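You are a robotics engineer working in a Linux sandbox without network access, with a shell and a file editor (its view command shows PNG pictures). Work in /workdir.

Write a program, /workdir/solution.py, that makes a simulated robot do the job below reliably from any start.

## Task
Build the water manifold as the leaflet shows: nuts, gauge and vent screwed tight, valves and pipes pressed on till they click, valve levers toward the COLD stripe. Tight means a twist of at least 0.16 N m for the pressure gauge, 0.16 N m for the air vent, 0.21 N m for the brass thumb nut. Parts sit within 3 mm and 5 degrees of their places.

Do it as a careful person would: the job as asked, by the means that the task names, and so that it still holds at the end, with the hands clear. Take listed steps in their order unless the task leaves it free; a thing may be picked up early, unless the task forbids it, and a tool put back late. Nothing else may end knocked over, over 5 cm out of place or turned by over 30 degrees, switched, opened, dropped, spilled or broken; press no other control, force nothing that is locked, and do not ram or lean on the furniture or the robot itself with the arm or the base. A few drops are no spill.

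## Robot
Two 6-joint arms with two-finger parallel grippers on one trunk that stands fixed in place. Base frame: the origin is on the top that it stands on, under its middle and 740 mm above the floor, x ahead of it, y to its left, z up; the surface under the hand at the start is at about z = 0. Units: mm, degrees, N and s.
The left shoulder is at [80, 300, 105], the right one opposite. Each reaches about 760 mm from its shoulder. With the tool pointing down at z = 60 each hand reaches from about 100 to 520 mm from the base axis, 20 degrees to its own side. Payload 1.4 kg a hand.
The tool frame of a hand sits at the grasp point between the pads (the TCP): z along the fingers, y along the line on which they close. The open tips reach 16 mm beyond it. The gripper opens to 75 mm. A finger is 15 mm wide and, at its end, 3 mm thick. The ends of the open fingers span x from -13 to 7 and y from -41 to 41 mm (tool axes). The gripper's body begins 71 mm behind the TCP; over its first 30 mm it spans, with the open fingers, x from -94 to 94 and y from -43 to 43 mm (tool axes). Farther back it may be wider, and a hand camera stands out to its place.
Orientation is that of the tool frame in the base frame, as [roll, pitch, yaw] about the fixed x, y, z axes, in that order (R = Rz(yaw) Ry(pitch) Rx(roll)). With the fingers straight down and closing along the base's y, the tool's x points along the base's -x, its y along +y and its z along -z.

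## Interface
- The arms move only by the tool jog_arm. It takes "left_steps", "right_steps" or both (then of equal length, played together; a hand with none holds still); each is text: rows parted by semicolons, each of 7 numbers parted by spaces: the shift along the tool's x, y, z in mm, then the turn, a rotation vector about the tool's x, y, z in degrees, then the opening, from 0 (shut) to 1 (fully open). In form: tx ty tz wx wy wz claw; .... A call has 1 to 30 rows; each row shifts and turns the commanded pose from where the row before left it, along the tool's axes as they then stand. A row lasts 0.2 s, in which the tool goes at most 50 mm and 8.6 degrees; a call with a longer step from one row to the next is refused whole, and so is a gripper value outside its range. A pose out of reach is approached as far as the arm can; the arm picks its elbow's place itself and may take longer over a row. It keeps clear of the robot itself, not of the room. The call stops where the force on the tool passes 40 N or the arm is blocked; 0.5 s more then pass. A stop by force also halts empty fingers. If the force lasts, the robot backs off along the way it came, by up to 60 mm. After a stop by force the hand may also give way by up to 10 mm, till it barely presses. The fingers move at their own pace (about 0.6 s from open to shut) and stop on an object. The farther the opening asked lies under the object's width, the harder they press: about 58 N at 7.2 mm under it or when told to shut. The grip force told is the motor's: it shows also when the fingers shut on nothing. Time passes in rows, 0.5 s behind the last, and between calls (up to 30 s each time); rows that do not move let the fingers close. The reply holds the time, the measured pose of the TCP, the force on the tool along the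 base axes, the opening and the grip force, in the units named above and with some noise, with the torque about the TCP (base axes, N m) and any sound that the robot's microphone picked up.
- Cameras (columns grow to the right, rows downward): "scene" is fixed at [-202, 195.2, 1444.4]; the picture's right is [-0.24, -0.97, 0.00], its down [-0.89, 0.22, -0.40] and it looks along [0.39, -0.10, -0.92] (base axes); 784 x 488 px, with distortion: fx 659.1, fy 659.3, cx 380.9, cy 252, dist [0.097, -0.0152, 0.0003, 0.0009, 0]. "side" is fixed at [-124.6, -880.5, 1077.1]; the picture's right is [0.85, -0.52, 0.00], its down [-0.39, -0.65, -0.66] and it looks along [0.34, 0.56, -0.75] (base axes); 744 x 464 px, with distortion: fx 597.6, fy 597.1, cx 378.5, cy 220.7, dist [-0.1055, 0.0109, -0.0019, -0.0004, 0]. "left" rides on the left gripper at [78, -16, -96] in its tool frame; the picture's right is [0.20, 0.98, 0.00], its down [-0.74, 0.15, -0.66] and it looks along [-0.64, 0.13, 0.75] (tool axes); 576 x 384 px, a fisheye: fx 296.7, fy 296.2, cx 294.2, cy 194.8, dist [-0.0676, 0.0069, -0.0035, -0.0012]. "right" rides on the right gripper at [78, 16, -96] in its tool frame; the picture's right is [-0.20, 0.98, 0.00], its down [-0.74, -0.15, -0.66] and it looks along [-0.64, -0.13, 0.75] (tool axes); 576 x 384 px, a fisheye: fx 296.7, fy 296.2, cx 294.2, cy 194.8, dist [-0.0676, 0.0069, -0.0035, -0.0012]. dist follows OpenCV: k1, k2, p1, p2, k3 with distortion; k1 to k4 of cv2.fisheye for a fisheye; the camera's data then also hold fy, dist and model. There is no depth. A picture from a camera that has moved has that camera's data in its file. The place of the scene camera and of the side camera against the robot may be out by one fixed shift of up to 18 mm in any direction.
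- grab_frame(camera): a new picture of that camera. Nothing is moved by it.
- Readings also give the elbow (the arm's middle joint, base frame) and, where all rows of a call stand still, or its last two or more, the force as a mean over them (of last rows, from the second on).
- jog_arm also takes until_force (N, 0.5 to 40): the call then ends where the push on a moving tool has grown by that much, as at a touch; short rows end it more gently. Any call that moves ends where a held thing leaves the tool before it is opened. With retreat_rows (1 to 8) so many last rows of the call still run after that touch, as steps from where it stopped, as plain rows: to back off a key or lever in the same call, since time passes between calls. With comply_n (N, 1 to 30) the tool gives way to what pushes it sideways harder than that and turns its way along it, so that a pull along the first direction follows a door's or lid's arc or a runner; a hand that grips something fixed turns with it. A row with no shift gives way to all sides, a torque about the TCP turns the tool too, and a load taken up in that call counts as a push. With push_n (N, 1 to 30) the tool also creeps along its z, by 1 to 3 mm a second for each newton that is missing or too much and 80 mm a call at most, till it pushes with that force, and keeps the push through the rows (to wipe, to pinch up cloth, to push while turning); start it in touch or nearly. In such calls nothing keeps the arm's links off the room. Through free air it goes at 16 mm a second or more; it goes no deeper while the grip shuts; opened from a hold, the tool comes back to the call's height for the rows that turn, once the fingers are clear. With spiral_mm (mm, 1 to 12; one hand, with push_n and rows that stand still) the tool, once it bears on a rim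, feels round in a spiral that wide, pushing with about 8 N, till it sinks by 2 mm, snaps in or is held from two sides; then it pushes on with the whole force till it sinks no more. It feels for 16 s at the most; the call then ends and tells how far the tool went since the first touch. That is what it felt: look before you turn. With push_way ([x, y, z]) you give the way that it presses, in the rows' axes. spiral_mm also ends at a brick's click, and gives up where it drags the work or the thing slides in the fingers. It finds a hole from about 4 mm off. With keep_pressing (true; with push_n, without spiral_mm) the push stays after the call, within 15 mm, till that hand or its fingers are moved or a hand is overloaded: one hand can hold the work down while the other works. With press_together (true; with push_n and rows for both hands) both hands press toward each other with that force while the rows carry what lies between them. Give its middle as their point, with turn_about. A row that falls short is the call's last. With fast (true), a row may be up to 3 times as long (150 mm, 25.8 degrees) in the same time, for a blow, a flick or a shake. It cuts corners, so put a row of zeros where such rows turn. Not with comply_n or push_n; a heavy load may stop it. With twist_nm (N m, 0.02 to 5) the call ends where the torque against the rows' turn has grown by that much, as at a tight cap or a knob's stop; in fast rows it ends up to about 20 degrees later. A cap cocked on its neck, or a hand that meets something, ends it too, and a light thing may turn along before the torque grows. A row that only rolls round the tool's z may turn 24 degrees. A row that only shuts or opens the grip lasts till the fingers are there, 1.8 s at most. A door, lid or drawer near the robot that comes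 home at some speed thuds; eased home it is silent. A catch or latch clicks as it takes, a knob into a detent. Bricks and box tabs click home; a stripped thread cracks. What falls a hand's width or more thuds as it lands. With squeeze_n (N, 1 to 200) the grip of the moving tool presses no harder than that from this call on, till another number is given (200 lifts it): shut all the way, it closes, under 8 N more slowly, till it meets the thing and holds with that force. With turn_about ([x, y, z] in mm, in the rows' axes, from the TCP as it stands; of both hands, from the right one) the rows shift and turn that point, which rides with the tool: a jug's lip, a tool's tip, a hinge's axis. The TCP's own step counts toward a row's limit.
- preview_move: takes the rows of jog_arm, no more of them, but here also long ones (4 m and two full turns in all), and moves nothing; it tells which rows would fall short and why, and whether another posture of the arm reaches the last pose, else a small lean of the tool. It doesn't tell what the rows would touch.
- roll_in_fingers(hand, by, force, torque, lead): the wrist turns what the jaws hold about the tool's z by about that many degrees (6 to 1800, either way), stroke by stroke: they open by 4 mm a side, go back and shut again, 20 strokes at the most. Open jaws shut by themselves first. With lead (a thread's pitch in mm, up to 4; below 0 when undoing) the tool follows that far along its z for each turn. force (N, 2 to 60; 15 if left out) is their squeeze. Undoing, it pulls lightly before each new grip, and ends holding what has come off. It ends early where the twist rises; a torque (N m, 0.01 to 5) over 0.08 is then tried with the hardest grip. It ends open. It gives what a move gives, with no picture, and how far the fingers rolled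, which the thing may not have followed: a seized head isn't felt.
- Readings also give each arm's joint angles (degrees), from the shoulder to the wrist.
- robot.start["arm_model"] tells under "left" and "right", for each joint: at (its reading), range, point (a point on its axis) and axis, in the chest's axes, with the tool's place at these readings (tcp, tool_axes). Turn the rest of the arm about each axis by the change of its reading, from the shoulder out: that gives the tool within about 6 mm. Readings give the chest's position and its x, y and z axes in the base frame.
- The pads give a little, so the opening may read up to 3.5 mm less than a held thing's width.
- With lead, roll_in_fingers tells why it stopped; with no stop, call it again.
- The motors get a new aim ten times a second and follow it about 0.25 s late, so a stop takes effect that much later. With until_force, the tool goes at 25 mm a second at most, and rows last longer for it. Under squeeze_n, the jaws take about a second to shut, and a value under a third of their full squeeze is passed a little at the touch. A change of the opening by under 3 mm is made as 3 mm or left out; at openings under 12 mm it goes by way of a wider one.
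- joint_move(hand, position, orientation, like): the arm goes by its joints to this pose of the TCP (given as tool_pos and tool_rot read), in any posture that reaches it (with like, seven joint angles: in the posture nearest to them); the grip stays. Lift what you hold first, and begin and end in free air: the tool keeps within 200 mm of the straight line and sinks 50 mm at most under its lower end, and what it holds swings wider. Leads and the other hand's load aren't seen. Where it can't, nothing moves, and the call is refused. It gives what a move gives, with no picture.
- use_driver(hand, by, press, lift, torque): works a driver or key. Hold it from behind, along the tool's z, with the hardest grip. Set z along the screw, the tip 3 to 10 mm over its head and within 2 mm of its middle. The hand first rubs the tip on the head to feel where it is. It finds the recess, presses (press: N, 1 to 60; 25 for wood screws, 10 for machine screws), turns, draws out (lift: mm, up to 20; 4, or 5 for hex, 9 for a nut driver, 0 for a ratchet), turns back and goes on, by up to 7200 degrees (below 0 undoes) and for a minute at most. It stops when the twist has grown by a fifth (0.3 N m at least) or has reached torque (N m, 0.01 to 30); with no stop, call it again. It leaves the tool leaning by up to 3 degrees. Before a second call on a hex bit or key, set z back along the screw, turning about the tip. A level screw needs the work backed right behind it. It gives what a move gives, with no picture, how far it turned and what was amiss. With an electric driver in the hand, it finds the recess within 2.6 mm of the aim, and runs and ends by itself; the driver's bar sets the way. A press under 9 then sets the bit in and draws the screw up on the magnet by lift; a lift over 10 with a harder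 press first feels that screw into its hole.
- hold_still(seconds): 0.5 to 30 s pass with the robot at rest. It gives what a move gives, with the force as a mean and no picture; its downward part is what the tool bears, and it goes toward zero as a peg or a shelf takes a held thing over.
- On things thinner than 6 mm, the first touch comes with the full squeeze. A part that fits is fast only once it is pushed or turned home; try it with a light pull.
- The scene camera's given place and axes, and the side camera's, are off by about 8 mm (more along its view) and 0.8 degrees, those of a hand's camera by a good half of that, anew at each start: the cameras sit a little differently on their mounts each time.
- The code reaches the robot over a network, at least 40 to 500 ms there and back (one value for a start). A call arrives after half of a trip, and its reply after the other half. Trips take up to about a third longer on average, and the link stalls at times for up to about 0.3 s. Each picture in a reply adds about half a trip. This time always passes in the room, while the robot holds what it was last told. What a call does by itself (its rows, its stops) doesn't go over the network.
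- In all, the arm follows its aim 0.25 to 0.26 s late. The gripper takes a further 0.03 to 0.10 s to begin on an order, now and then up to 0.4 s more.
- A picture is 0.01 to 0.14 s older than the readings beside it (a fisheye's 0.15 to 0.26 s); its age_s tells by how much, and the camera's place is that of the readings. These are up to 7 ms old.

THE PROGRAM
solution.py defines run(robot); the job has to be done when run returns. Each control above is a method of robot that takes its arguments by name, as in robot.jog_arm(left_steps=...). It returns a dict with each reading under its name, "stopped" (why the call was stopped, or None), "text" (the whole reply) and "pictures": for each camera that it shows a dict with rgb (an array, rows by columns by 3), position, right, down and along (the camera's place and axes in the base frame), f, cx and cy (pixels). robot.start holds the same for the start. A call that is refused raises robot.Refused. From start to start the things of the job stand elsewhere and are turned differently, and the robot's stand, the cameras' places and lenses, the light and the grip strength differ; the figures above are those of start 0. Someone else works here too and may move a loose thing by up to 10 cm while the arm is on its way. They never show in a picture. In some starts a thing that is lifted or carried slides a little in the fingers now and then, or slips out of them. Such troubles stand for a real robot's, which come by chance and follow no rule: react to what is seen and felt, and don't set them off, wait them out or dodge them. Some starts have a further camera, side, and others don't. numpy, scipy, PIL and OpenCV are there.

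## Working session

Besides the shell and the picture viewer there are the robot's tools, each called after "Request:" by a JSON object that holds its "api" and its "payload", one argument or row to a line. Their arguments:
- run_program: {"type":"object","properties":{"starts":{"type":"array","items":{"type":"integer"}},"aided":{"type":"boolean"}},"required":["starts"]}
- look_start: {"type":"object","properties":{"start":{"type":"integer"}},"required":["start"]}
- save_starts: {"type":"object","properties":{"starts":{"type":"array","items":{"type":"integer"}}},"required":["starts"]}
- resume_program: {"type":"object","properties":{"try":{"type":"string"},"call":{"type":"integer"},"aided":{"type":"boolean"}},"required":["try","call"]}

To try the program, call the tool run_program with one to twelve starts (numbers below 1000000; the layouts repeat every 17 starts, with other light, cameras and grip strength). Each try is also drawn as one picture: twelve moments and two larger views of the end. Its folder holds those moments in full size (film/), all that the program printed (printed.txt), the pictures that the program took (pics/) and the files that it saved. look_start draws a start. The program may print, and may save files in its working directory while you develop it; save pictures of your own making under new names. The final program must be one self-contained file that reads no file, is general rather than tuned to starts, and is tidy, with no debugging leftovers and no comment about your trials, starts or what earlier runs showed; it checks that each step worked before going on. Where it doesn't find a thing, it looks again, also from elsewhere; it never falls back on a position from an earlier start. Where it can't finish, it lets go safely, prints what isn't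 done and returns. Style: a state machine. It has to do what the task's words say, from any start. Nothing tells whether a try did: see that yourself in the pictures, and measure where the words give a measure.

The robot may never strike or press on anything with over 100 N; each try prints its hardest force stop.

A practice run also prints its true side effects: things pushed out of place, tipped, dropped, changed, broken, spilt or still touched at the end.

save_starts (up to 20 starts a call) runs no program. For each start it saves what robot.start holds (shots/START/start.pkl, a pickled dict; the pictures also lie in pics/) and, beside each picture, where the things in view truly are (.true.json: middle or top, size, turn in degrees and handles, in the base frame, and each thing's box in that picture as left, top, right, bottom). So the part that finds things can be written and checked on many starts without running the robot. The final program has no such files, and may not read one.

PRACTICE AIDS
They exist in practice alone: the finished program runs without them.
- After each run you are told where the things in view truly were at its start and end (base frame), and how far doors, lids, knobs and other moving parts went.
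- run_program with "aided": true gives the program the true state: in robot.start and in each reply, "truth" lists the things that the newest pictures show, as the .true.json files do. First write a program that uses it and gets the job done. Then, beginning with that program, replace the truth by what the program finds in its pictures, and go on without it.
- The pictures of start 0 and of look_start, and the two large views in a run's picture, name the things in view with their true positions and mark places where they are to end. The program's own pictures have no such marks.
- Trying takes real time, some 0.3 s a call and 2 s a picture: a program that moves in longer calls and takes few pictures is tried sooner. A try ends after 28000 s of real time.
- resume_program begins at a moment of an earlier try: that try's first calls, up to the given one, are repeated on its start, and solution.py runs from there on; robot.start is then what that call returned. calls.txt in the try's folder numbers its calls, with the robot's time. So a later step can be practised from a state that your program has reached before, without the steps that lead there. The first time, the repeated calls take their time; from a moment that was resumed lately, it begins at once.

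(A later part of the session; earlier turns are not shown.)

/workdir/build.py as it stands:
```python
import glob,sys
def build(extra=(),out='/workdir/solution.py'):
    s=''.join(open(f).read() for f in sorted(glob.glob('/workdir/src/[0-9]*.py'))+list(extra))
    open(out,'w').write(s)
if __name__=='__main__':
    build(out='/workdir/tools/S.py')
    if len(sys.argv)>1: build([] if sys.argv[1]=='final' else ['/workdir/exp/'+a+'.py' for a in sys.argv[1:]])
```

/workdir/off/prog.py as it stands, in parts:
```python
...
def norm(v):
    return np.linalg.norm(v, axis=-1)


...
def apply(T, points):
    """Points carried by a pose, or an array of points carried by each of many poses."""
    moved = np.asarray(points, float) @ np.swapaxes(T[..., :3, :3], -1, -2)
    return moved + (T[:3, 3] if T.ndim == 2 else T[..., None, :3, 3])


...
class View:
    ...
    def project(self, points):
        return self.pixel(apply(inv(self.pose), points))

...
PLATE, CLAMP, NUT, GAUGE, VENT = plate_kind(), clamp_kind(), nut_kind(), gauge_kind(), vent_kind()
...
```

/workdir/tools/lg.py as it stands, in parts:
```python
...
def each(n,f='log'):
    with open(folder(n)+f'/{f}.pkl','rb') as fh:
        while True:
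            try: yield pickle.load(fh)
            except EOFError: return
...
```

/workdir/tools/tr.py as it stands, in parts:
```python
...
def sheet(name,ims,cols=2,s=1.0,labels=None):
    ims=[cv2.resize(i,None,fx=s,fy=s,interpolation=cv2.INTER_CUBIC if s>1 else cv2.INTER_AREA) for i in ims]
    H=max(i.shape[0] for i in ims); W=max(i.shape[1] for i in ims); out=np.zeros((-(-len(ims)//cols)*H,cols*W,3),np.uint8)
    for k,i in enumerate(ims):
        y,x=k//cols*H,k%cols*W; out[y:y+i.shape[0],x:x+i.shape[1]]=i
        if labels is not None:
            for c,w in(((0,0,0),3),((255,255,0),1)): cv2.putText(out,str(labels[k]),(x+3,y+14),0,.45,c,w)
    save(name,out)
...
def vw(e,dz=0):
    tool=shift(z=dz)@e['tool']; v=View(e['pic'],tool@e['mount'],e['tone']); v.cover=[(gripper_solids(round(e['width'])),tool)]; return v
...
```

```bash
cd /workdir && cat src/12_machine.py
```

```text
# ------------------------------------------------------------------------- the state machine

MOST_SETBACKS, MOST_ROBOT_SECONDS, MOST_REAL_SECONDS = 16, 4300.0, 25000.0
KNOWN_FLOOR, MOST_SKEW, MOST_MISSES, MOST_DRAGS = 48.0, 2.4, 3, 4
EASY_RANGE, GRIP_RANGE = 560.0, 635.0


class State(enum.Enum):
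    RISE = "take the hands up"
    CHART = "chart the table with the fixed camera"
    SURVEY = "find the plate"
    CALIBRATE = "look at the plate from all round, to learn where the arms and cameras truly are"
    CHOOSE = "choose the next step of the leaflet and a part for it"
    SEARCH = "look where missing parts may lie"
    INSPECT = "look closely at the chosen part"
    DRAG = "draw the chosen part nearer, if it lies too far for a grip"
    PICK = "take the chosen part"
    CARRY = "take the held part toward its seat, or to a stop on the table for another grip"
    ENTER = "bring the held part onto its seat"
    CHECK = "see that the part is on its seat"
    FASTEN = "screw or press a placed part home"
    ALIGN = "turn a valve's lever to where it belongs"
    RELOCATE = "find the plate again"
    RECOVER = "take stock after a setback"
    FINISH = "put down what is held, take the hands away and tell what is not done"
    END = "nothing more to do"


class Job:
    """Each state is run by the method of its name, which returns the next state."""

    def __init__(self, robot):
        self.robot, self.crew, self.began = robot, Fitter(robot), time.monotonic()
        self.bench = self.crew.bench
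        self.troubles = (Setback, robot.Refused, ValueError, IndexError, cv2.error)
        self.step = self.part = self.route = self.stroke = self.groping = self.attempt = self.calibration = None
        self.overviews, self.shots, self.inspected = [], [], set()
        self.shown_plate, self.charted, self.skew = None, False, 0.0
        self.setbacks = self.searches = self.plans = self.picks = self.misses = self.drags = 0

    def run(self):
        state = State.RISE
        while state is not State.END:
            try:
                state = getattr(self, state.name.lower())()
            except self.troubles as trouble:
                print(f"Setback in state {state.name}: {trouble}")
                self.setbacks += 1
                state = State.RELOCATE if isinstance(trouble, Astray) else State.RECOVER
            if state is not State.END and self.exhausted():
                state = State.FINISH

    def exhausted(self):
        return (self.setbacks > MOST_SETBACKS or time.monotonic() - self.began > MOST_REAL_SECONDS
                or self.crew.busy.reply["time_s"] > MOST_ROBOT_SECONDS)

    def nearest_hands(self, place):
        return sorted(self.crew.hands,
                      key=lambda hand: norm(place - shoulder(hand.side)) - 60 * (hand is self.crew.busy))

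    def rise(self):
        crew = self.crew
        self.overviews = [crew.overview(self.robot.start["pictures"]["scene"])]
        for hand in crew.hands:
            hand.follow([hand.q, raised(hand.q, 35), PARKED], lambda postures: True)
        return State.CHART

    def chart(self):
        crew, self.charted = self.crew, True
        self.overviews.append(crew.overview(self.robot.grab_frame(camera="scene")["pictures"]["scene"]))
        for view in self.overviews:
            self.bench.chart.note(view, [], 5.0)
        self.bench.plate = self.shown_plate = spot_plate(self.overviews)
        return State.CHOOSE

    def survey(self):
        hand = self.crew.go_exploring()
        if hand is None:
            return self.search_anew()
        view = self.crew.look(hand)
        self.bench.chart.note(view, [])
        self.bench.plate = spot_plate([view])
        return State.CHOOSE

    def calibrate(self):
        crew, bench, centre = self.crew, self.bench, self.bench.plate[:3, 3]
        hand, *later = [hand for hand in self.nearest_hands(centre) if not hand.calibrated]
        shots, good = [], 0
        for bearing in np.arange(-90, 151, 60) + 25 * self.setbacks:
            if crew.go_and_face([hand], centre, (260, 340, 450), 25, bearing):
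                shots.append((hand, hand.picture(), hand.q, hand.slack))
        hand.find_mount([shot[1] for shot in shots])
        if later:
            bench.plate = spot_plate(crew.view_of(*shot) for shot in shots[::2])
            if bench.plate is None:
                raise Setback("the plate is not where it seemed to be")
            self.calibration = Calibration(crew.hands, bench.plate)
        for shot in shots:
            view = crew.view_of(*shot)
            found = fit_plate(view, PLATE.solids, self.calibration.plate)
            good += found.score > 0.66 and self.calibration.update(hand, *shot[2:], view, found)
        if good < 2 and self.setbacks < 2:
            raise Setback(f"the {hand.name} camera does not make out the plate")
        bench.plate, hand.calibrated = self.calibration.plate, True
        self.shots += shots
        if not later:
            self.chart_anew()
        return State.CHOOSE

    def chart_anew(self):
        """Goes through all pictures so far again, now that it is known from where they were taken."""
        bench = self.bench
        bench.chart = Chart()
        for view in self.overviews:
            if self.shown_plate is not None and gap(self.shown_plate, bench.plate)[0] < 60:
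                view.pose = shift(*(bench.plate - self.shown_plate)[:3, 3]) @ view.pose
            bench.chart.note(view, bench.built(), 5.0)
        for shot in self.shots:
            bench.absorb(self.crew.view_of(*shot), 520)
        self.overviews, self.shots, self.setbacks = [], [], 0

    def choose(self):
        bench, todo = self.bench, [step for step in self.bench.steps if not step.done]
        if not self.charted:
            return State.CHART
        if bench.plate is None:
            return State.SURVEY
        if not all(hand.calibrated for hand in self.crew.hands):
            return State.CALIBRATE
        if not todo:
            return State.FINISH
        step = min(todo, key=lambda step: (step.panel, not step.placed, step.failures // 3,
                                           step.kind is VENT, -norm((bench.plate @ step.seat)[:2, 3])))
        self.step, self.picks = step, self.picks * (step is self.step)
        if step.placed:
            return State.CHECK if step.fast else State.FASTEN
        self.part = min(bench.parts(step.kind), default=None, key=lambda part: (
            part.failures // 2, not bench.on_plate(part), shoulder_range(part.centre) - 200 * part.quality))
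        if self.crew.floor > KNOWN_FLOOR and any(bench.lacking(other.kind, SURE) > 0 for other in todo):
            return State.SEARCH
        self.crew.floor = KNOWN_FLOOR
        return State.SEARCH if bench.lacking(step.kind) > 0 else self.fetch()

    def fetch(self):
        part = self.part
        return State.PICK if part.quality >= SURE and part.kind.radius < 100 and not part.failures else State.INSPECT

    def search(self):
        bench, hand = self.bench, self.crew.go_exploring()
        if hand is not None:
            bench.absorb(self.crew.look(hand), 560)
            return State.CHOOSE
        self.crew.floor = KNOWN_FLOOR
        if self.part is not None and (self.part.quality > 0 or not self.part.failures):
            return self.fetch()
        self.part = next((part for part in bench.loose if part not in self.inspected and part.failures < 2
                          and (part.quality < SURE or bench.lacking(part.kind) < 0)), None)
        return self.search_anew() if self.part is None else State.INSPECT

    def search_anew(self):
        self.searches += 1
        self.bench.chart.interest = 1.0 * in_workspace(CHART)
        return State.CHOOSE if self.searches < 4 else State.FINISH

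    def inspect(self):
        crew, bench, part = self.crew, self.bench, self.part
        size = 60 * (part.kind.radius > 100 or part.hole is not None)
        hand = crew.go_and_face(self.nearest_hands(part.centre), part.centre, size + np.array([200, 250, 320, 400]),
                                15 + 12 * (part.failures % 2), 110 * part.failures if part.failures else None)
        if hand is not None and part in bench.absorb(crew.look(hand), 470):
            self.inspected.add(part)
            return State.PICK if part.kind is self.step.kind else State.CHOOSE
        if part not in bench.loose:
            return State.CHOOSE
        if part.failures % 3 == 2 and not part.hole:
            bench.lose(part)
        raise Setback(f"the {part.kind.name} is not made out")

    def drag(self):
        self.drags += 1
        self.inspected.discard(self.part)
        self.crew.drag(*self.stroke)
        return State.INSPECT

    def plan_drag(self, part):
        """The hand, the part and the tool poses for drawing a far part nearer, or None."""
        if part.kind not in SMALL_KINDS or shoulder_range(part.centre) < EASY_RANGE or self.drags >= MOST_DRAGS:
            return None
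        hand = min(self.crew.hands, key=lambda hand: norm(part.centre - shoulder(hand.side)))
        tools = drag_stroke(self.bench, hand.arm, part)
        return None if tools is None else (hand, part, tools)

    def pick(self):
        crew, bench, part, kind = self.crew, self.bench, self.part, self.part.kind
        bench.find_top(part)
        self.route = Route(bench, crew.hands, part, self.step, bold=part.failures > 2)
        self.stroke = self.plan_drag(part)
        too_far = self.stroke and shoulder_range(part.centre) > GRIP_RANGE - 30 * part.failures
        choice = None if too_far else self.route.pick(crew.busy)
        if choice is None:
            if part not in self.inspected:
                return State.INSPECT
            if self.stroke:
                return State.DRAG
            raise Setback(f"there is no way to grip the {kind.name}")
        hand, skew, symmetry, grip = choice
        aligned, planned = part.pose @ symmetry, part.askew(skew) @ symmetry @ kind.grips[grip]
        self.attempt = hand, planned
        crew.go_above(hand, hovering(hand.arm, planned, top_of(kind, part.pose)),
                      widest_opening(self.route.terrains[hand], planned, kind.widths[grip]))
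        seen = part in bench.absorb(crew.look(hand), 240)
        if part not in bench.loose:
            return State.CHOOSE
        if not seen and part not in self.inspected:
            return State.INSPECT
        part.turn_toward(aligned, kind.symmetries)
        tool = part.askew(skew) @ kind.grips[grip]
        terrain = self.route.terrain(hand)
        cramped = pose_costs(terrain, lifted(tool, np.arange(3.0)), kind.widths[grip] - np.array([0, 2, 3]), 0.0,
                             draw_of(part) - 3).min() >= NEVER
        if cramped or max(gap(tool, planned)) > (16 if self.plans % 5 < 2 else 30):
            self.inspected.add(part)
            self.plans += 1
            if self.plans % 5 == 0:
                raise Setback(f"no planned grip fits the {kind.name}")
            return State.PICK
        self.picks, self.plans = self.picks + 1, 0
        if self.picks % 8 == 0:
            raise Setback(f"the {kind.name} gets no nearer to its seat")
        self.inspected.discard(part)
        crew.take(hand, part, skew, grip, terrain)
        self.groping, self.attempt, self.misses = None, None, MOST_MISSES * skew.any()
        return State.CARRY

    def carry(self):
        crew, hold, step = self.crew, self.crew.hold, self.step
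        crew.look(hold.hand)
        unclear = hold.score < 0.3 and self.picks < 3
        stop, symmetry = self.route.put(hold.hand, hold.grasp, hold.width, self.misses < MOST_MISSES and not unclear)
        if symmetry is None:
            crew.let_go()
            raise Setback(f"there is no place to put the {step.kind.name}")
        hold.grasp = hold.grasp @ inv(symmetry)
        if stop is None:
            return State.ENTER
        self.attempt = hold.hand, hold.tool_for(stop[0])
        crew.set_down(*stop)
        self.attempt = None
        return State.PICK if hold.part.quality >= SURE and not unclear else State.INSPECT

    def enter(self):
        crew, hold, step, joint = self.crew, self.crew.hold, self.step, self.step.joint
        self.misses += 1
        if joint.way == "screw":
            crew.face_thread(step)
        before, tool = hold.grasp, hold.tool_for(self.bench.plate @ step.seat)
        self.attempt = hold.hand, tool
        crew.go_above(hold.hand, leaned(hold.hand.arm, shift(z=joint.entry + 6) @ tool))
        view = crew.look(hold.hand)
        seat, (slid, swung) = crew.sight_seat(view, step), gap(before, hold.grasp)
        if slid > 4 or swung > 6:
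            self.groping = self.attempt = None
            return State.CARRY
        if self.groping is None or slid > 1.5:
            self.groping = Groping(joint.play, seat[:3, 3] - view.eye)
        for _ in range(4):
            felt = crew.peck(joint, seat, self.groping)
            if felt is not None:
                if {"lay": crew.lay, "press": crew.press, "screw": crew.screw_on}[joint.way](step, felt):
                    step.placed, self.attempt = True, None
                    crew.release([step])
                    return State.CHECK
                crew.back_off(joint, hold.tool_for(felt))
        self.attempt = None
        raise Setback(f"the {step.kind.name} does not go onto its seat")

    def check(self):
        bench, step = self.bench, self.step
        sighting, off = self.crew.see_placed(step)
        if sighting.refuted and sighting.fit.score < 0.45:
            step.placed, step.fast, step.turned, step.fastenings, self.part = False, False, 0.0, 0, None
            bench.drop(step.kind, sighting.centre)
            raise Setback(f"the {step.kind.name} is not on its seat")
        if not step.fast:
            return State.FASTEN
        if step.kind in VALVES.values() and abs(off[5]) > MOST_SKEW and step.fastenings < 3:
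            self.skew = off[5]
            return State.ALIGN
        return self.tick_off()

    def fasten(self):
        step = self.step
        step.fastenings += 1
        if step.fastenings > 3:
            return self.tick_off()
        (self.crew.screw_down if step.joint.way == "screw" else self.crew.thumb)(step)
        return State.CHECK

    def align(self):
        self.step.fastenings += 1
        self.crew.align(self.step, self.skew)
        return State.CHECK

    def tick_off(self):
        bench, step = self.bench, self.step
        step.done, self.crew.plate_confirmed, self.part = True, False, None
        self.setbacks = self.searches = self.picks = self.drags = 0
        for hand in self.crew.hands:
            hand.arm.wariness = 0.0
        if all(other.placed for other in bench.steps if other.kind is step.kind):
            for surplus in bench.parts(step.kind):
                bench.lose(surplus)
        return State.CHOOSE

    def relocate(self):
        crew, bench, centre = self.crew, self.bench, self.bench.plate[:3, 3]
        hands = [crew.hold.hand] if crew.hold else self.nearest_hands(centre)
        hand = crew.go_and_face(hands, centre, (360, 430, 500), 25, 70 * (self.setbacks - 1))
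        if hand is None:
            raise Setback("no camera gets a view of the plate")
        view = crew.look(hand)
        found = max((fit_plate(view, bench.assembly(), T) for T in (bench.plate, spot_plate([view])) if T is not None),
                    key=lambda each: each.score)
        if found.score < 0.42:
            raise Astray("the plate is not made out")
        bench.plate, crew.plate_confirmed = levelled(found.pose), True
        return State.RECOVER

    def recover(self):
        crew, bench, hold = self.crew, self.bench, self.crew.hold
        for failed in (self.step, self.part):
            if failed is not None:
                failed.failures += 1
        bench.mishaps += [self.attempt] * (self.attempt is not None)
        self.attempt = None
        if hold is not None:
            hold.hand.play([hold.hand.aim], rest=True)
            if not hold.empty:
                self.route = Route(bench, crew.hands, hold.part, self.step)
                return State.CARRY
            bench.drop(hold.part.kind, hold.pose[:3, 3])
            crew.hold = None
            hold.hand.carry(0.0, np.zeros(3))
        if crew.busy.opening == 0:
            crew.busy.relax()
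            crew.busy.set_opening(opening_for(crew.busy.width, 15))
        return State.CHOOSE

    def finish(self):
        crew = self.crew
        for action in (self.put_away, crew.let_go, *(functools.partial(crew.park, hand) for hand in crew.hands)):
            try:
                action()
            except self.troubles as trouble:
                print(f"Setback while clearing up: {trouble}")
        undone = [step for step in self.bench.steps if not step.fast]
        for step in undone:
            print(f"Not done: the {step.kind.name} of panel {step.panel} is not {'fast' if step.placed else 'fitted'}.")
        if not undone:
            print("The manifold is built.")
        return State.END

    def put_away(self):
        hold = self.crew.hold
        if hold is not None and not hold.empty:
            stop, symmetry = self.route.put(hold.hand, hold.grasp, hold.width, seat_allowed=False)
            if stop is not None:
                hold.grasp = hold.grasp @ inv(symmetry)
                self.crew.set_down(*stop)


def run(robot):
    Job(robot).run()
```

```bash
cd /workdir && grep -n 'truth clamp.* 175 ' runs/01[68]_start*/say.txt; f=$(grep -l 'truth clamp.* 175 ' runs/01[68]_start*/say.txt); n=$(grep -n 'truth clamp.* 175 ' $f | cut -d: -f1); sed -n "$((n-75)),$((n+40))p" $f | cut -c1-200
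```

```text
runs/016_start86/say.txt:156:[487]    truth clamp bar [128.0, 0.8, 49.0] 0 175 [42.0, 56.0] plate [301.0, 95.0] -89.0
[247] INSPECT 3:clamp ([422.9, 560.7, 19.3], 0.0)
[258]   ## Setback the clamp is not made out 
[258] Setback in state INSPECT: the clamp is not made out
[258] RECOVER 3:clamp 
[258] INSPECT 3:clamp ([422.4, 566.8, 18.6], 0.0)
[260]   ## Setback the clamp is not made out 
[260] Setback in state INSPECT: the clamp is not made out
[260] RECOVER 3:clamp 
[265]    anchor False
[269] SEARCH right lacking ['clamp'] -> CHOOSE
[274]    anchor False
[278] SEARCH left lacking ['clamp'] -> CHOOSE
[281] SEARCH left lacking ['clamp'] -> CHOOSE
[286]    anchor False
[290] SEARCH right lacking ['clamp'] -> CHOOSE
[294] SEARCH right lacking ['clamp'] -> CHOOSE
[298] SEARCH right lacking ['clamp'] -> CHOOSE
[303] SEARCH right lacking ['clamp'] -> CHOOSE
[307] SEARCH right lacking ['clamp'] -> CHOOSE
[312]    anchor False
[316] SEARCH left lacking ['clamp'] -> CHOOSE
[319] SEARCH left lacking ['clamp'] -> CHOOSE
[323] SEARCH left lacking ['clamp'] -> CHOOSE
[329]    anchor False
[333] SEARCH right lacking ['clamp'] -> CHOOSE
[336] SEARCH right lacking ['clamp'] -> CHOOSE
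[339] SEARCH right lacking ['clamp'] -> CHOOSE
[344] SEARCH right lacking ['clamp'] -> CHOOSE
[344] SEARCH right lacking ['clamp'] -> INSPECT
[344]    stock blue valve [472, 64, 11] 0.66, blue valve [505, -5, 11] 0.51, red valve [203, -144, 11] 0.69, red valve [138, 112, 11] 0.65, blue valve [478, -72, 11] 0.64, gauge [188, -300, 19] 0.77, 
[344] INSPECT 3:clamp ([484.2, -205.2, 21.7], 0.75)
[350] SEARCH right lacking ['clamp'] -> INSPECT
[350]    stock blue valve [472, 64, 12] 0.66, blue valve [505, -4, 11] 0.62, red valve [203, -144, 11] 0.69, red valve [138, 112, 11] 0.65, blue valve [478, -72, 11] 0.64, gauge [188, -300, 19] 0.77, 
[350] INSPECT 3:clamp ([489.6, -28.3, 22.3], 0.45)
[359] SEARCH right lacking ['clamp'] -> CHOOSE
[362] SEARCH right lacking ['clamp'] -> CHOOSE
[366] SEARCH right lacking ['clamp'] -> CHOOSE
[366] SEARCH right lacking ['clamp'] -> CHOOSE
[369] SEARCH right lacking ['clamp'] -> CHOOSE
[373] SEARCH right lacking ['clamp'] -> CHOOSE
[379] SEARCH right lacking ['clamp'] -> CHOOSE
[384]    anchor False
[388] SEARCH left lacking ['clamp'] -> CHOOSE
[388] INSPECT 3:clamp ([429.0, 573.7, 5.9], 0.3)
[391]   ## Setback the clamp is not made out 
[391] Setback in state INSPECT: the clamp is not made out
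[391] RECOVER 3:clamp 
[391] INSPECT 3:clamp ([429.0, 573.7, 5.9], 0.3)
[402] PICK 3:clamp ([421.3, 575.8, 5.9], 0.47)
[402]    route left grip 5  tilt 10 finish 2 onward 2
[415]   ## Setback the fingers did not get hold of the clamp 
[415] Setback in state PICK: the fingers did not get hold of the clamp
[415] RECOVER 3:clamp 
[415] INSPECT 3:clamp ([421.3, 575.8, 5.9], 0.0)
[422] PICK 3:clamp ([421.5, 571.5, 12.8], 0.68)
[422]    route left grip 48  tilt 16 finish 999 onward 84
[436]    #65 took q0.68 [419.8, 573.2, 12.8] width 11.5 F [-0.8, -0.6, -2.9]
[436] CARRY 3:clamp 
[436]    #66 feel 0.41 [0.4, 1.0, -2.2] [-0.5, 1.7, 1.0]
[436]    stop at [360.0, 360.0, 8.0]
[440]    #67 feel 0.73 [-0.7, -0.8, -1.2] [1.8, 1.6, -1.2]
[447] INSPECT 3:clamp ([360.8, 362.4, 5.8], 0.0)
[457] PICK 3:clamp ([359.6, 356.9, 5.9], 0.56)
[457]    route left grip 5  tilt 10 finish 2 onward 2
[471]    #69 took q0.72 [360.1, 357.3, 11.4] width 21.1 F [1.9, 0.5, -1.4]
[471] CARRY 3:clamp 
[471]    #70 feel 0.72 [1.1, -0.4, 2.9] [-0.5, -4.0, -0.0]
[471] ENTER 3:clamp 
[476]    #71 feel 0.83 [-0.6, 0.7, 2.3] [-1.5, -1.9, 0.6]
[476]    #71 seat [('assembly', 0.66, 1023)] [-0.1, 0.3, 0.4, 0.2, 0.4, 0.2]
[482]    peck [1.1, 1.0, 10.1] tilt 4 F [0.4, 0.1, 1.9]
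[484]    laid True [-0.1, -0.6, 2.5]
[487] CHECK 3:clamp 
[487]    #72 seat [('assembly', 0.62, 1267)] [0.2, -0.0, 0.9, 0.0, 0.3, 0.0]
[487]    placed? fit 0.83 n84 share 0.84 vis 1.00 [0.2, 0.5, 1.3, 0.3, 0.2, -0.0] turned 0 fast True
[487]    truth clamp bar [128.0, 0.8, 49.0] 0 175 [42.0, 56.0] plate [301.0, 95.0] -89.0
[487] PICK 4:nut ([301.0, 601.1, 6.9], 0.93)
[487]    route left grip 5  tilt 0 finish 0 onward 0
[500]    #73 took q0.93 [300.6, 600.8, 7.0] width 25.3 F [0.9, 0.3, -3.1]
[500] CARRY 4:nut 
[500]    #74 feel 0.85 [-0.4, 0.1, -0.1] [-0.0, -0.0, -0.3]
[500] ENTER 4:nut 
[504]    #75 feel 0.75 [-0.2, -0.1, 0.2] [0.2, -0.1, 0.1]
[504]    #75 seat [('assembly', 0.74, 674)] [0.6, -0.6, 0.4, 0.1, 0.2, -0.0]
[508]    peck [-0.2, -0.2, 11.2] tilt 0 F [1.0, 2.3, 9.8]
[512]    peck [-0.6, 0.6, 11.1] tilt 0 F [1.4, 2.0, 9.7]
[517]    peck [1.5, -1.9, 11.2] tilt 0 F [-1.5, 2.2, 7.4]
[521]    peck [0.2, -0.5, 11.4] tilt 0 F [1.5, 0.5, 9.4]
[522]   ## Setback the nut does not go onto its seat 
[522] Setback in state ENTER: the nut does not go onto its seat
[522] RECOVER 4:nut 
[523] CARRY 4:nut 
[523]    #76 feel 0.67 [0.1, 0.1, -0.1] [-0.1, -0.0, 0.0]
[523] ENTER 4:nut 
[525]    #77 feel 0.70 [-0.0, -0.0, -0.0] [0.1, -0.0, -0.1]
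[525]    #77 seat [('assembly', 0.73, 723)] [0.2, -0.1, 0.7, 0.1, 0.2, 0.0]
[529]    peck [0.5, 1.6, 5.9] tilt 0 F [3.6, 0.7, 4.8]
[535]    stroke lag 1.3 off [0.5, -1.0, -2.0] w 25.0 turned 0 M 0.06 {} 
[536]    screwed on 205.0 [-0.4, -0.6, 5.9]
[539] CHECK 4:nut 
[539]    #78 seat [('assembly', 0.56, 714)] [-0.6, 0.0, 1.8, -0.1, 0.2, 0.1]
[539]    placed? fit 0.81 n59 share 0.90 vis 1.00 [0.2, 0.6, -1.3, 0.0, 0.1, -0.1] turned 205 fast False
[539]    truth brass thumb nut [-128.0, 0.2, 68.0] 58 0 [61.0, 75.0] plate [300.0, 95.0] -89.0
[539] FASTEN 4:nut 
[539]    strokes left tilt 0 span 205.0
[549]    #79 seat [('assembly', 0.69, 724)] [0.2, -0.2, 0.2, 0.1, 0.2, 0.0]
[561]    stroke lag 1.2 off [1.5, 1.5, -0.7] w 26.9 turned 205 M 0.04 {'twist_nm': 0.3} 
[572]    stroke lag 1.4 off [1.0, 0.2, 0.3] w 25.3 turned 409 M 0.07 {'twist_nm': 0.3} 
[584]    stroke lag 0.9 off [0.5, 0.4, 1.1] w 26.9 turned 612 M 0.04 {'twist_nm': 0.3} 
[594]    stroke lag 1.4 off [0.7, 0.2, 1.1] w 25.3 turned 817 M 0.08 {'twist_nm': 0.3} 
[606]    stroke lag 0.9 off [0.5, -0.1, 1.6] w 26.9 turned 1020 M 0.05 {'twist_nm': 0.3} 
[617]    stroke lag 1.3 off [0.4, 0.6, 1.2] w 25.3 turned 1224 M 0.05 {'twist_nm': 0.3} 
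[628]    stroke lag 1.4 off [0.8, 0.9, 2.3] w 26.9 turned 1428 M 0.08 {'twist_nm': 0.3} 
[639]    stroke lag 1.3 off [0.3, 0.1, 2.3] w 25.0 turned 1631 M 0.03 {'twist_nm': 0.3} 
[650]    stroke lag 1.0 off [0.4, -0.2, 3.5] w 26.9 turned 1835 M 0.06 {'twist_nm': 0.3} 
[659]    stroke lag 1.1 off [-0.6, -0.0, 3.8] w 25.0 turned 2039 M 0.12 {'twist_nm': 0.3} 
```

```bash
cd /workdir && cat tools/lg.py; cat tools/common.py | head -60; for r in runs/016_start9[345] runs/018_start128; do echo $r; grep -n -A14 'PICK [23]:clamp.*, 1[0-5]\.[0-9]\]' $r/say.txt | grep -v -E 'feel|peck|seat' | cut -c1-150 | head -30; done
```

```text
from tr import *
import os
KINDS={k.name:k for k in [PLATE,CLAMP,NUT,GAUGE,VENT,*BARS.values(),*VALVES.values(),*PIPES.values()]}
def folder(n): return f'/workdir/off/{n}' if isinstance(n,int) else glob.glob(f'/workdir/runs/{n}')[0]
def each(n,f='log'):
    with open(folder(n)+f'/{f}.pkl','rb') as fh:
        while True:
            try: yield pickle.load(fh)
            except EOFError: return
def entry(n,k): return next(e for e in each(n) if e['n']==k)
def at(n,t): return [e for e in each(n) if e['t']<=t+.5][-1]
class Rb: pass
def crew_of(e,layout=0,walls=None):
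    r=Rb(); r.start=start(layout%17); C=Fitter(r); B=C.bench; B.plate,B.rack=e['plate'],e['rack']; C.floor=48.
    B.loose=[Part(KINDS[k],T,q,h) for k,T,q,h in e['loose']]
    for s,x in zip(B.steps,e['steps']): s.placed,s.fast,s.turned=x
    if e.get('chart') is not None: B.chart.seen,B.chart.wood,B.chart.ridges,B.chart.stood_on=[np.asarray(x,float) for x in e['chart'][:3]]+[e['chart'][3]>0]
    for h in C.hands:
        h.q=PARKED
        if e.get('errors') is not None: h.arm=Arm(h.side,e['errors'][12*(h.side<0):][:12])
        if h.name==e['hand']: h.q,h.slack,h.mount,h.tone,C.busy=e['q'],e['slack'],e['mount'],e['tone'],h; h.reply=dict(h.reply); h.reply[h.name+'_grip_width']=e['width']
    return C
def shown(e,s=1.5,crop=None,extra=(),only=None):
    v=vw(e); C=crew_of(e); last={}
    for name,T,sc,cnt in e['bodies']:
        if sc>.3 and (only is None or name in only): last[name,tuple((T[:2,3]/25).round())]=(KINDS[name].solids if name in KINDS else C.bench.assembly(),T)
    return over(v,list(last.values())+list(extra),s,crop)
def topmap(C,marks=()):
    H=C.bench.heights(); im=cv2.applyColorMap(np.clip(H*2.5,0,255).astype(np.uint8),cv2.COLORMAP_TURBO)[...,::-1].copy(); im[H<1]=np.where(np.kron(C.bench.chart.bare(),np.ones((4,4)))[H<1,None],200,120)
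    for p in [shoulder(1),shoulder(-1),*marks]: r,c=cells(np.asarray(p)[:2]); cv2.circle(im,(int(c),int(r)),4,(255,0,255),2)
    return im[::-1,::-1]
import pickle, json, numpy as np, cv2, glob, os
def start(n): return pickle.load(open(f'/workdir/shots/{n}/start.pkl','rb'))
def truth(n): return json.load(open(f'/workdir/shots/{n}/pics/000_scene.true.json'))['things']
def save(name,rgb,s=1,interp=cv2.INTER_CUBIC):
    if s!=1: rgb=cv2.resize(rgb,None,fx=s,fy=s,interpolation=interp)
    cv2.imwrite(f'/workdir/v/{name}.png',np.ascontiguousarray(rgb[...,::-1]) if rgb.ndim==3 else rgb)
def runlog(name): return pickle.load(open(glob.glob(f'/workdir/runs/{name}*/log.pkl')[0],'rb'))
def sheet(name,ims,cols=2,s=1.0,labels=None):
    ims=[cv2.resize(i,None,fx=s,fy=s,interpolation=cv2.INTER_CUBIC if s>1 else cv2.INTER_AREA) for i in ims]
    H=max(i.shape[0] for i in ims); W=max(i.shape[1] for i in ims)
    rows=-(-len(ims)//cols); out=np.zeros((rows*H,cols*W,3),np.uint8)
    for k,i in enumerate(ims):
        y,x=k//cols*H,k%cols*W
        out[y:y+i.shape[0],x:x+i.shape[1]]=i
        if labels is not None:
            cv2.putText(out,str(labels[k]),(x+3,y+14),0,.45,(0,0,0),3); cv2.putText(out,str(labels[k]),(x+3,y+14),0,.45,(255,255,0),1)
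    save(name,out)
import sys; sys.path.insert(0,'/workdir/dev')
from cam import *
np.set_printoptions(precision=2,suppress=True,linewidth=160)
from vis import *
PAL=np.array([[150,110,60],[170,170,170],[20,20,20],[255,0,0],[0,60,255],[255,220,0],[255,120,0]],np.float32)
def clsimg(v): return (v.cls@PAL).clip(0,255).astype(np.uint8)
def overlay(v,items,s=2,crop=None,gam=.75):
    im=cv2.resize((255*(v.rgb/255.)**gam).astype(np.uint8),None,fx=s,fy=s,interpolation=cv2.INTER_CUBIC)
    for it in items:
        if isinstance(it,dict): c,T=it['c'],it['T']; ok=(np.abs(it['e'])<1)&(it['w']>.1)
        else: c=contour(v,it[0],it[1],it[2] if len(it)>2 else (),2.); T=it[1]; ok=np.ones(len(c['P']),bool)
        for p,o in zip(v.project(apply(T,c['P'])),ok):
            x,y=((p+.5)*s-.5).round().astype(int); im[max(y-(s>2),0):y+1,max(x-(s>2),0):x+1]=(0,255,0) if o else (255,0,255)
    if crop is not None: im=im[max(0,int(crop[1]*s)):int(crop[3]*s),max(0,int(crop[0]*s)):int(crop[2]*s)]
    return im
runs/016_start93
93:[314] PICK 2:clamp ([451.9, 414.1, 11.7], 0.89)
94-[314]    route left grip 58  tilt 15 finish 999 onward 90
95-[320] INSPECT 2:clamp ([418.9, 475.1, 20.5], 0.34)
96-[323]   ## Setback the clamp is not made out 
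97-[323] Setback in state INSPECT: the clamp is not made out
98-[323] RECOVER 2:clamp 
99-[323] INSPECT 2:clamp ([418.9, 475.1, 20.5], 0.34)
100:[334] PICK 2:clamp ([413.6, 487.7, 12.2], 0.48)
101-[334]    route left grip 53  tilt 15 finish 999 onward 85
102-[345]    #44 took q0.86 [413.3, 488.4, 12.0] width 11.2 F [0.5, 0.8, -1.7]
103-[345] CARRY 2:clamp 
105-[345]    stop at [490.0, -90.0, 8.0]
107-[361] INSPECT 2:clamp ([482.1, -91.9, 5.8], 0.0)
108-[367]    anchor False
109-[371] PICK 2:clamp ([482.2, -90.4, 5.9], 0.78)
110-[371]    route right grip 5  tilt 10 finish 1 onward 1
111-[382]    #48 took q0.78 [482.5, -90.7, 5.9] width 21.1 F [-3.7, -2.5, -2.0]
112-[382] CARRY 2:clamp 
114-[382] ENTER 2:clamp 
runs/016_start94
65:[249] PICK 3:clamp ([295.3, 490.0, 14.7], 0.72)
66-[249]    route left grip 66 [-6.5, -11.3, 0.0] tilt 6 finish 999 onward 84
67:[255] PICK 3:clamp ([306.1, 496.1, 10.7], 0.88)
68-[255]    route left grip 4  tilt 4 finish 0 onward 0
69-[258] PICK 3:clamp ([296.2, 495.0, 22.5], 0.86)
70-[258]    route left grip 23  tilt 9 finish 3 onward 3
71-[266]    #41 took q0.86 [296.2, 495.0, 22.5] width 21.3 F [0.5, -1.1, -2.6]
72-[266] CARRY 3:clamp 
74-[266] ENTER 3:clamp 
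80-[289]    laid True [1.0, 1.8, 0.9]
81-[292] CHECK 3:clamp 
--
87:[296] PICK 2:clamp ([475.7, 530.6, 11.7], 0.65)
88-[296]    route left grip 48  tilt 15 finish 999 onward 84
89-[309]    #46 took q0.76 [472.4, 529.6, 14.6] width 11.2 F [0.0, -0.8, -2.3]
90-[309] CARRY 2:clamp 
92-[309]    stop at [440.0, 270.0, 8.0]
94-[319] INSPECT 2:clamp ([440.7, 270.2, 5.8], 0.0)
95-[326] PICK 2:clamp ([441.4, 262.5, 7.2], 0.87)
96-[326]    route left grip 4  tilt 0 finish 1 onward 1
97-[340]    #50 took q0.96 [441.8, 262.9, 6.7] width 21.0 F [-2.0, 1.1, -1.4]
98-[340] CARRY 2:clamp 
100-[340] ENTER 2:clamp 
runs/016_start95
runs/018_start128
70:[239] PICK 2:clamp ([473.8, 531.3, 11.0], 0.61)
71-[239]    route left grip 48  tilt 15 finish 999 onward 85
72-[251]    #37 took q0.74 [474.2, 530.0, 12.7] width 11.2 F [-3.4, -2.0, -0.6]
73-[251] CARRY 2:clamp 
75-[251]    stop at [440.0, 270.0, 8.0]
77-[262] INSPECT 2:clamp ([439.1, 272.2, 5.8], 0.0)
78-[269] PICK 2:clamp ([447.6, 264.7, 24.6], 0.76)
79-[269]    route left grip 6  tilt 5 finish 2 onward 2
80-[281]    #41 took q0.76 [443.9, 264.7, 14.4] width 21.1 F [-0.1, 1.2, -0.5]
81-[281] CARRY 2:clamp 
83-[281] ENTER 2:clamp 
```

```bash
cd /workdir/tools && cat > t87.py <<'E'
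from lg import *
ims=[];labs=[]
def crop(e,T,r=70,s=3):
    v=vw(e); p=v.project(apply(T,CLAMP.middle)[None])[0]; x,y=p.round().astype(int)
    im=np.pad(e['pic']['rgb'],((r,r),(r,r),(0,0)))[y:y+2*r,x:x+2*r]
    return cv2.resize((255*(im/255.)**.5).astype(np.uint8),(320,320),interpolation=cv2.INTER_CUBIC)
for run,ns in (('016_start86',(65,69,70,72)),('016_start94',(46,47,49,50)),('018_start128',(37,38,40,41))):
    for e in each(run):
        if e['n'] in ns:
            b=[x for x in e['bodies'] if x[0]=='clamp']
            if b:
                b=max(b,key=lambda x:x[2]); ims.append(crop(e,b[1],110)); labs.append(f"{run[4:]} #{e['n']} "+str([ (t['tilt']) for t in e['truth'] if 'clamp' in t['name']]))
sheet('a',ims,4,1,labs)
E
python t87.py
```

```text
(no output)
```

View /workdir/v/a.png

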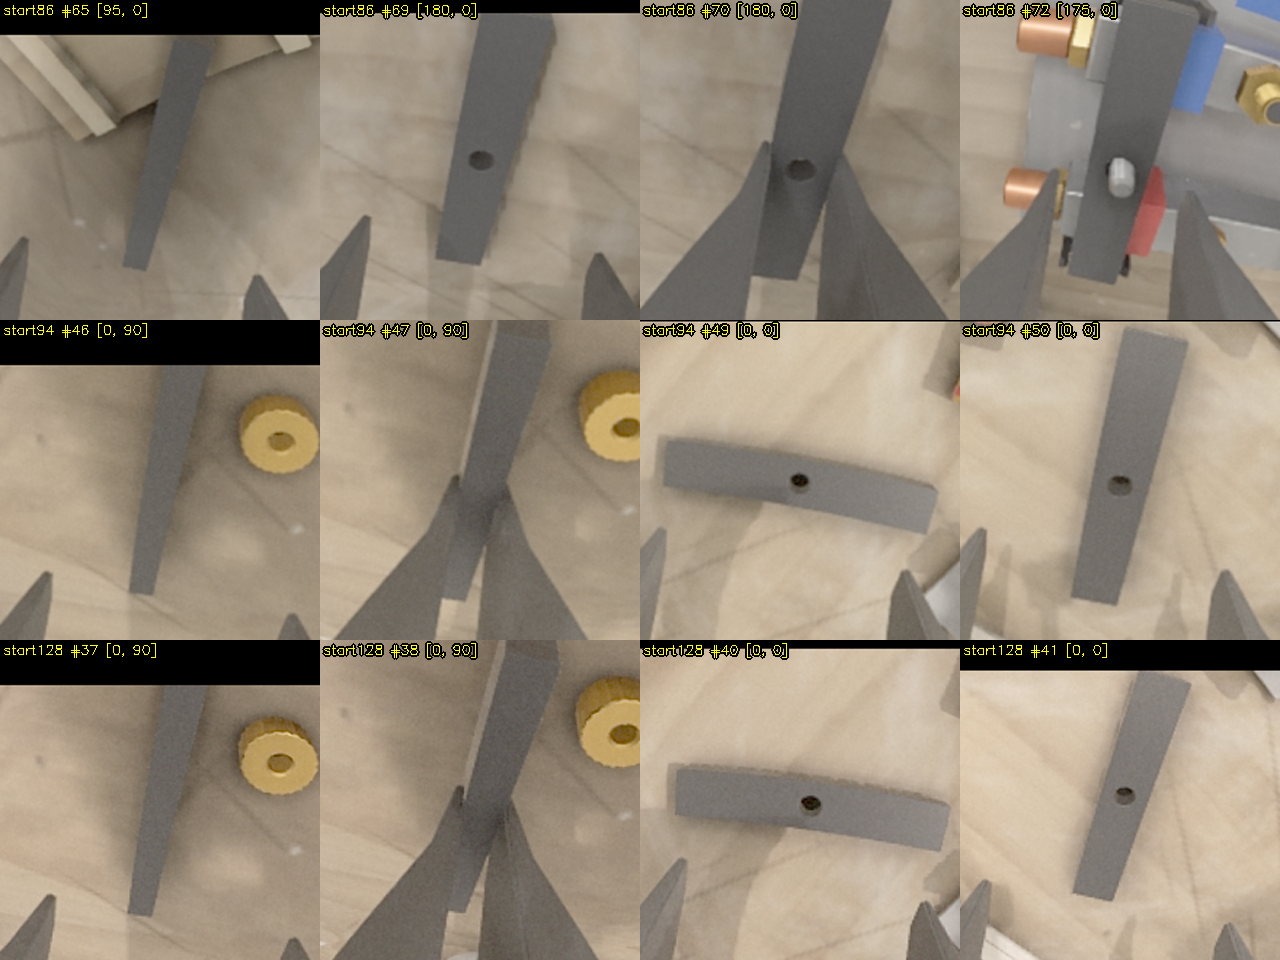

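```bash
cd /workdir/tools && cat > t87.py <<'E'
from lg import *
ims=[];labs=[]
def rect(e,T):
    v=vw(e)
    if T[2,2]<0: T=T@CLAMP.over
    xs=np.linspace(-16,16,256); X,Y=np.meshgrid(xs,xs); P=apply(T,np.c_[X.ravel(),Y.ravel(),np.full(X.size,11.7)])
    p=v.project(P).reshape(256,256,2).astype(np.float32)
    im=cv2.remap(e['pic']['rgb'],p[...,0],p[...,1],cv2.INTER_CUBIC).astype(float)
    m=np.median(im[:,70:186]); return (np.clip(im/m*.55,0,1)**.7*255).astype(np.uint8)
for run,ns in (('016_start86',(68,69,70,71)),('016_start86',range(20,40)),('016_start94',(49,50,51,52)),('018_start128',(40,41,42,43)),('016_start93',(47,48,49,50))):
    k=0
    for e in each(run):
        if e['n'] in ns and k<4:
            b=[x for x in e['bodies'] if x[0]=='clamp' and x[2]>.5 and norm(x[1][:3,3]-vw(e).eye)<260]
            if b:
                b=max(b,key=lambda x:x[2]); ims.append(rect(e,b[1])); labs.append(f"{run[4:]} #{e['n']} "+str([ (t['tilt']) for t in e['truth'] if 'clamp' in t['name']])); k+=1
sheet('a',ims,5,1,labs)
E
python t87.py
```

```text
(no output)
```

View /workdir/v/a.png

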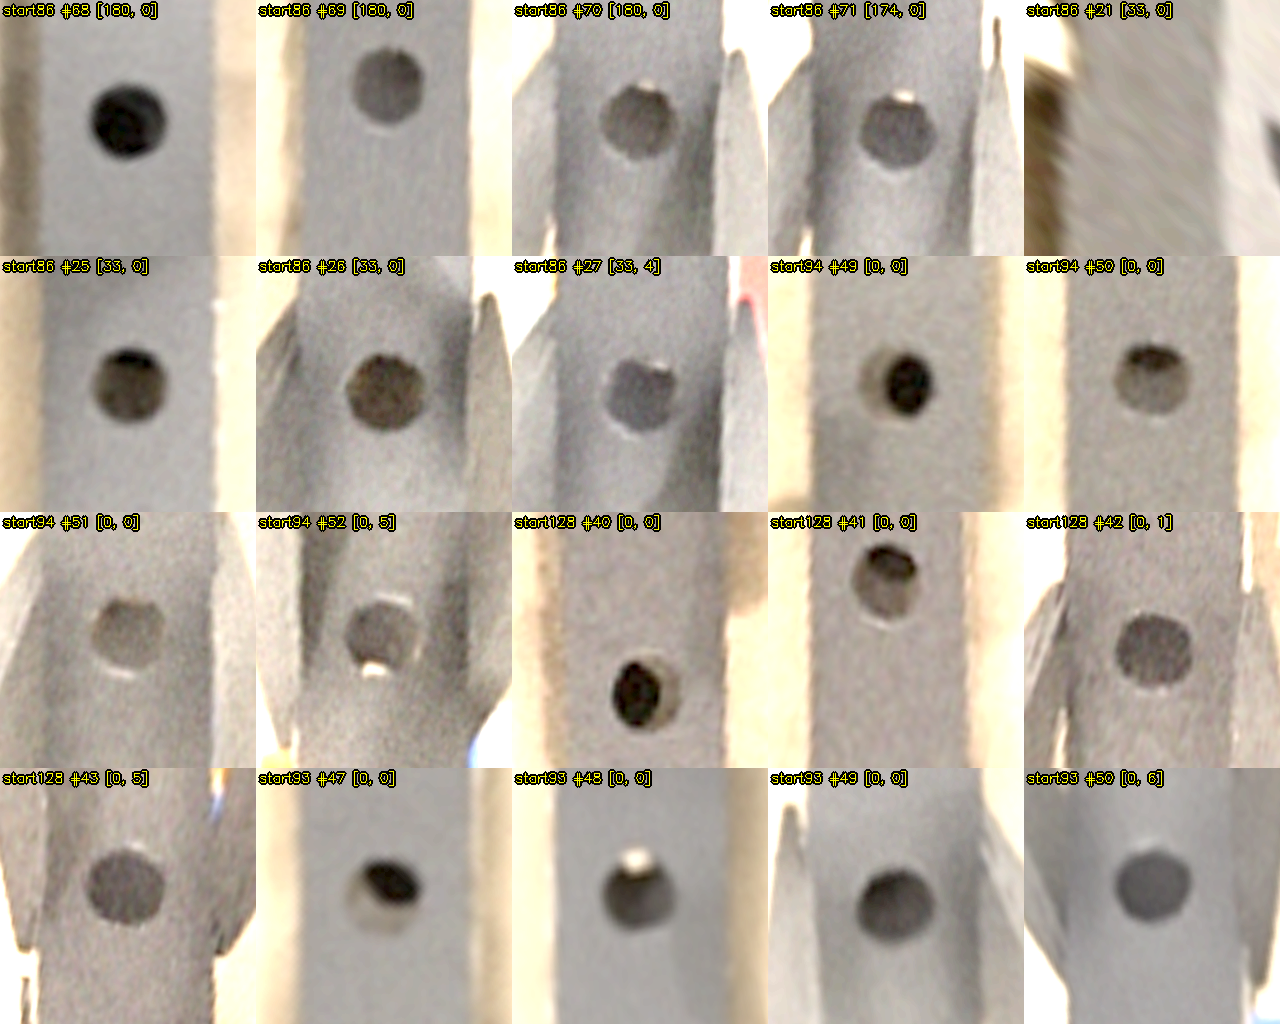

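```bash
cd /workdir && rm -rf old/src_019 && cp -r src old/src_019 && python build.py lab quiet && python -c "import ast;ast.parse(open('solution.py').read())"
```

```text
(no output)
```

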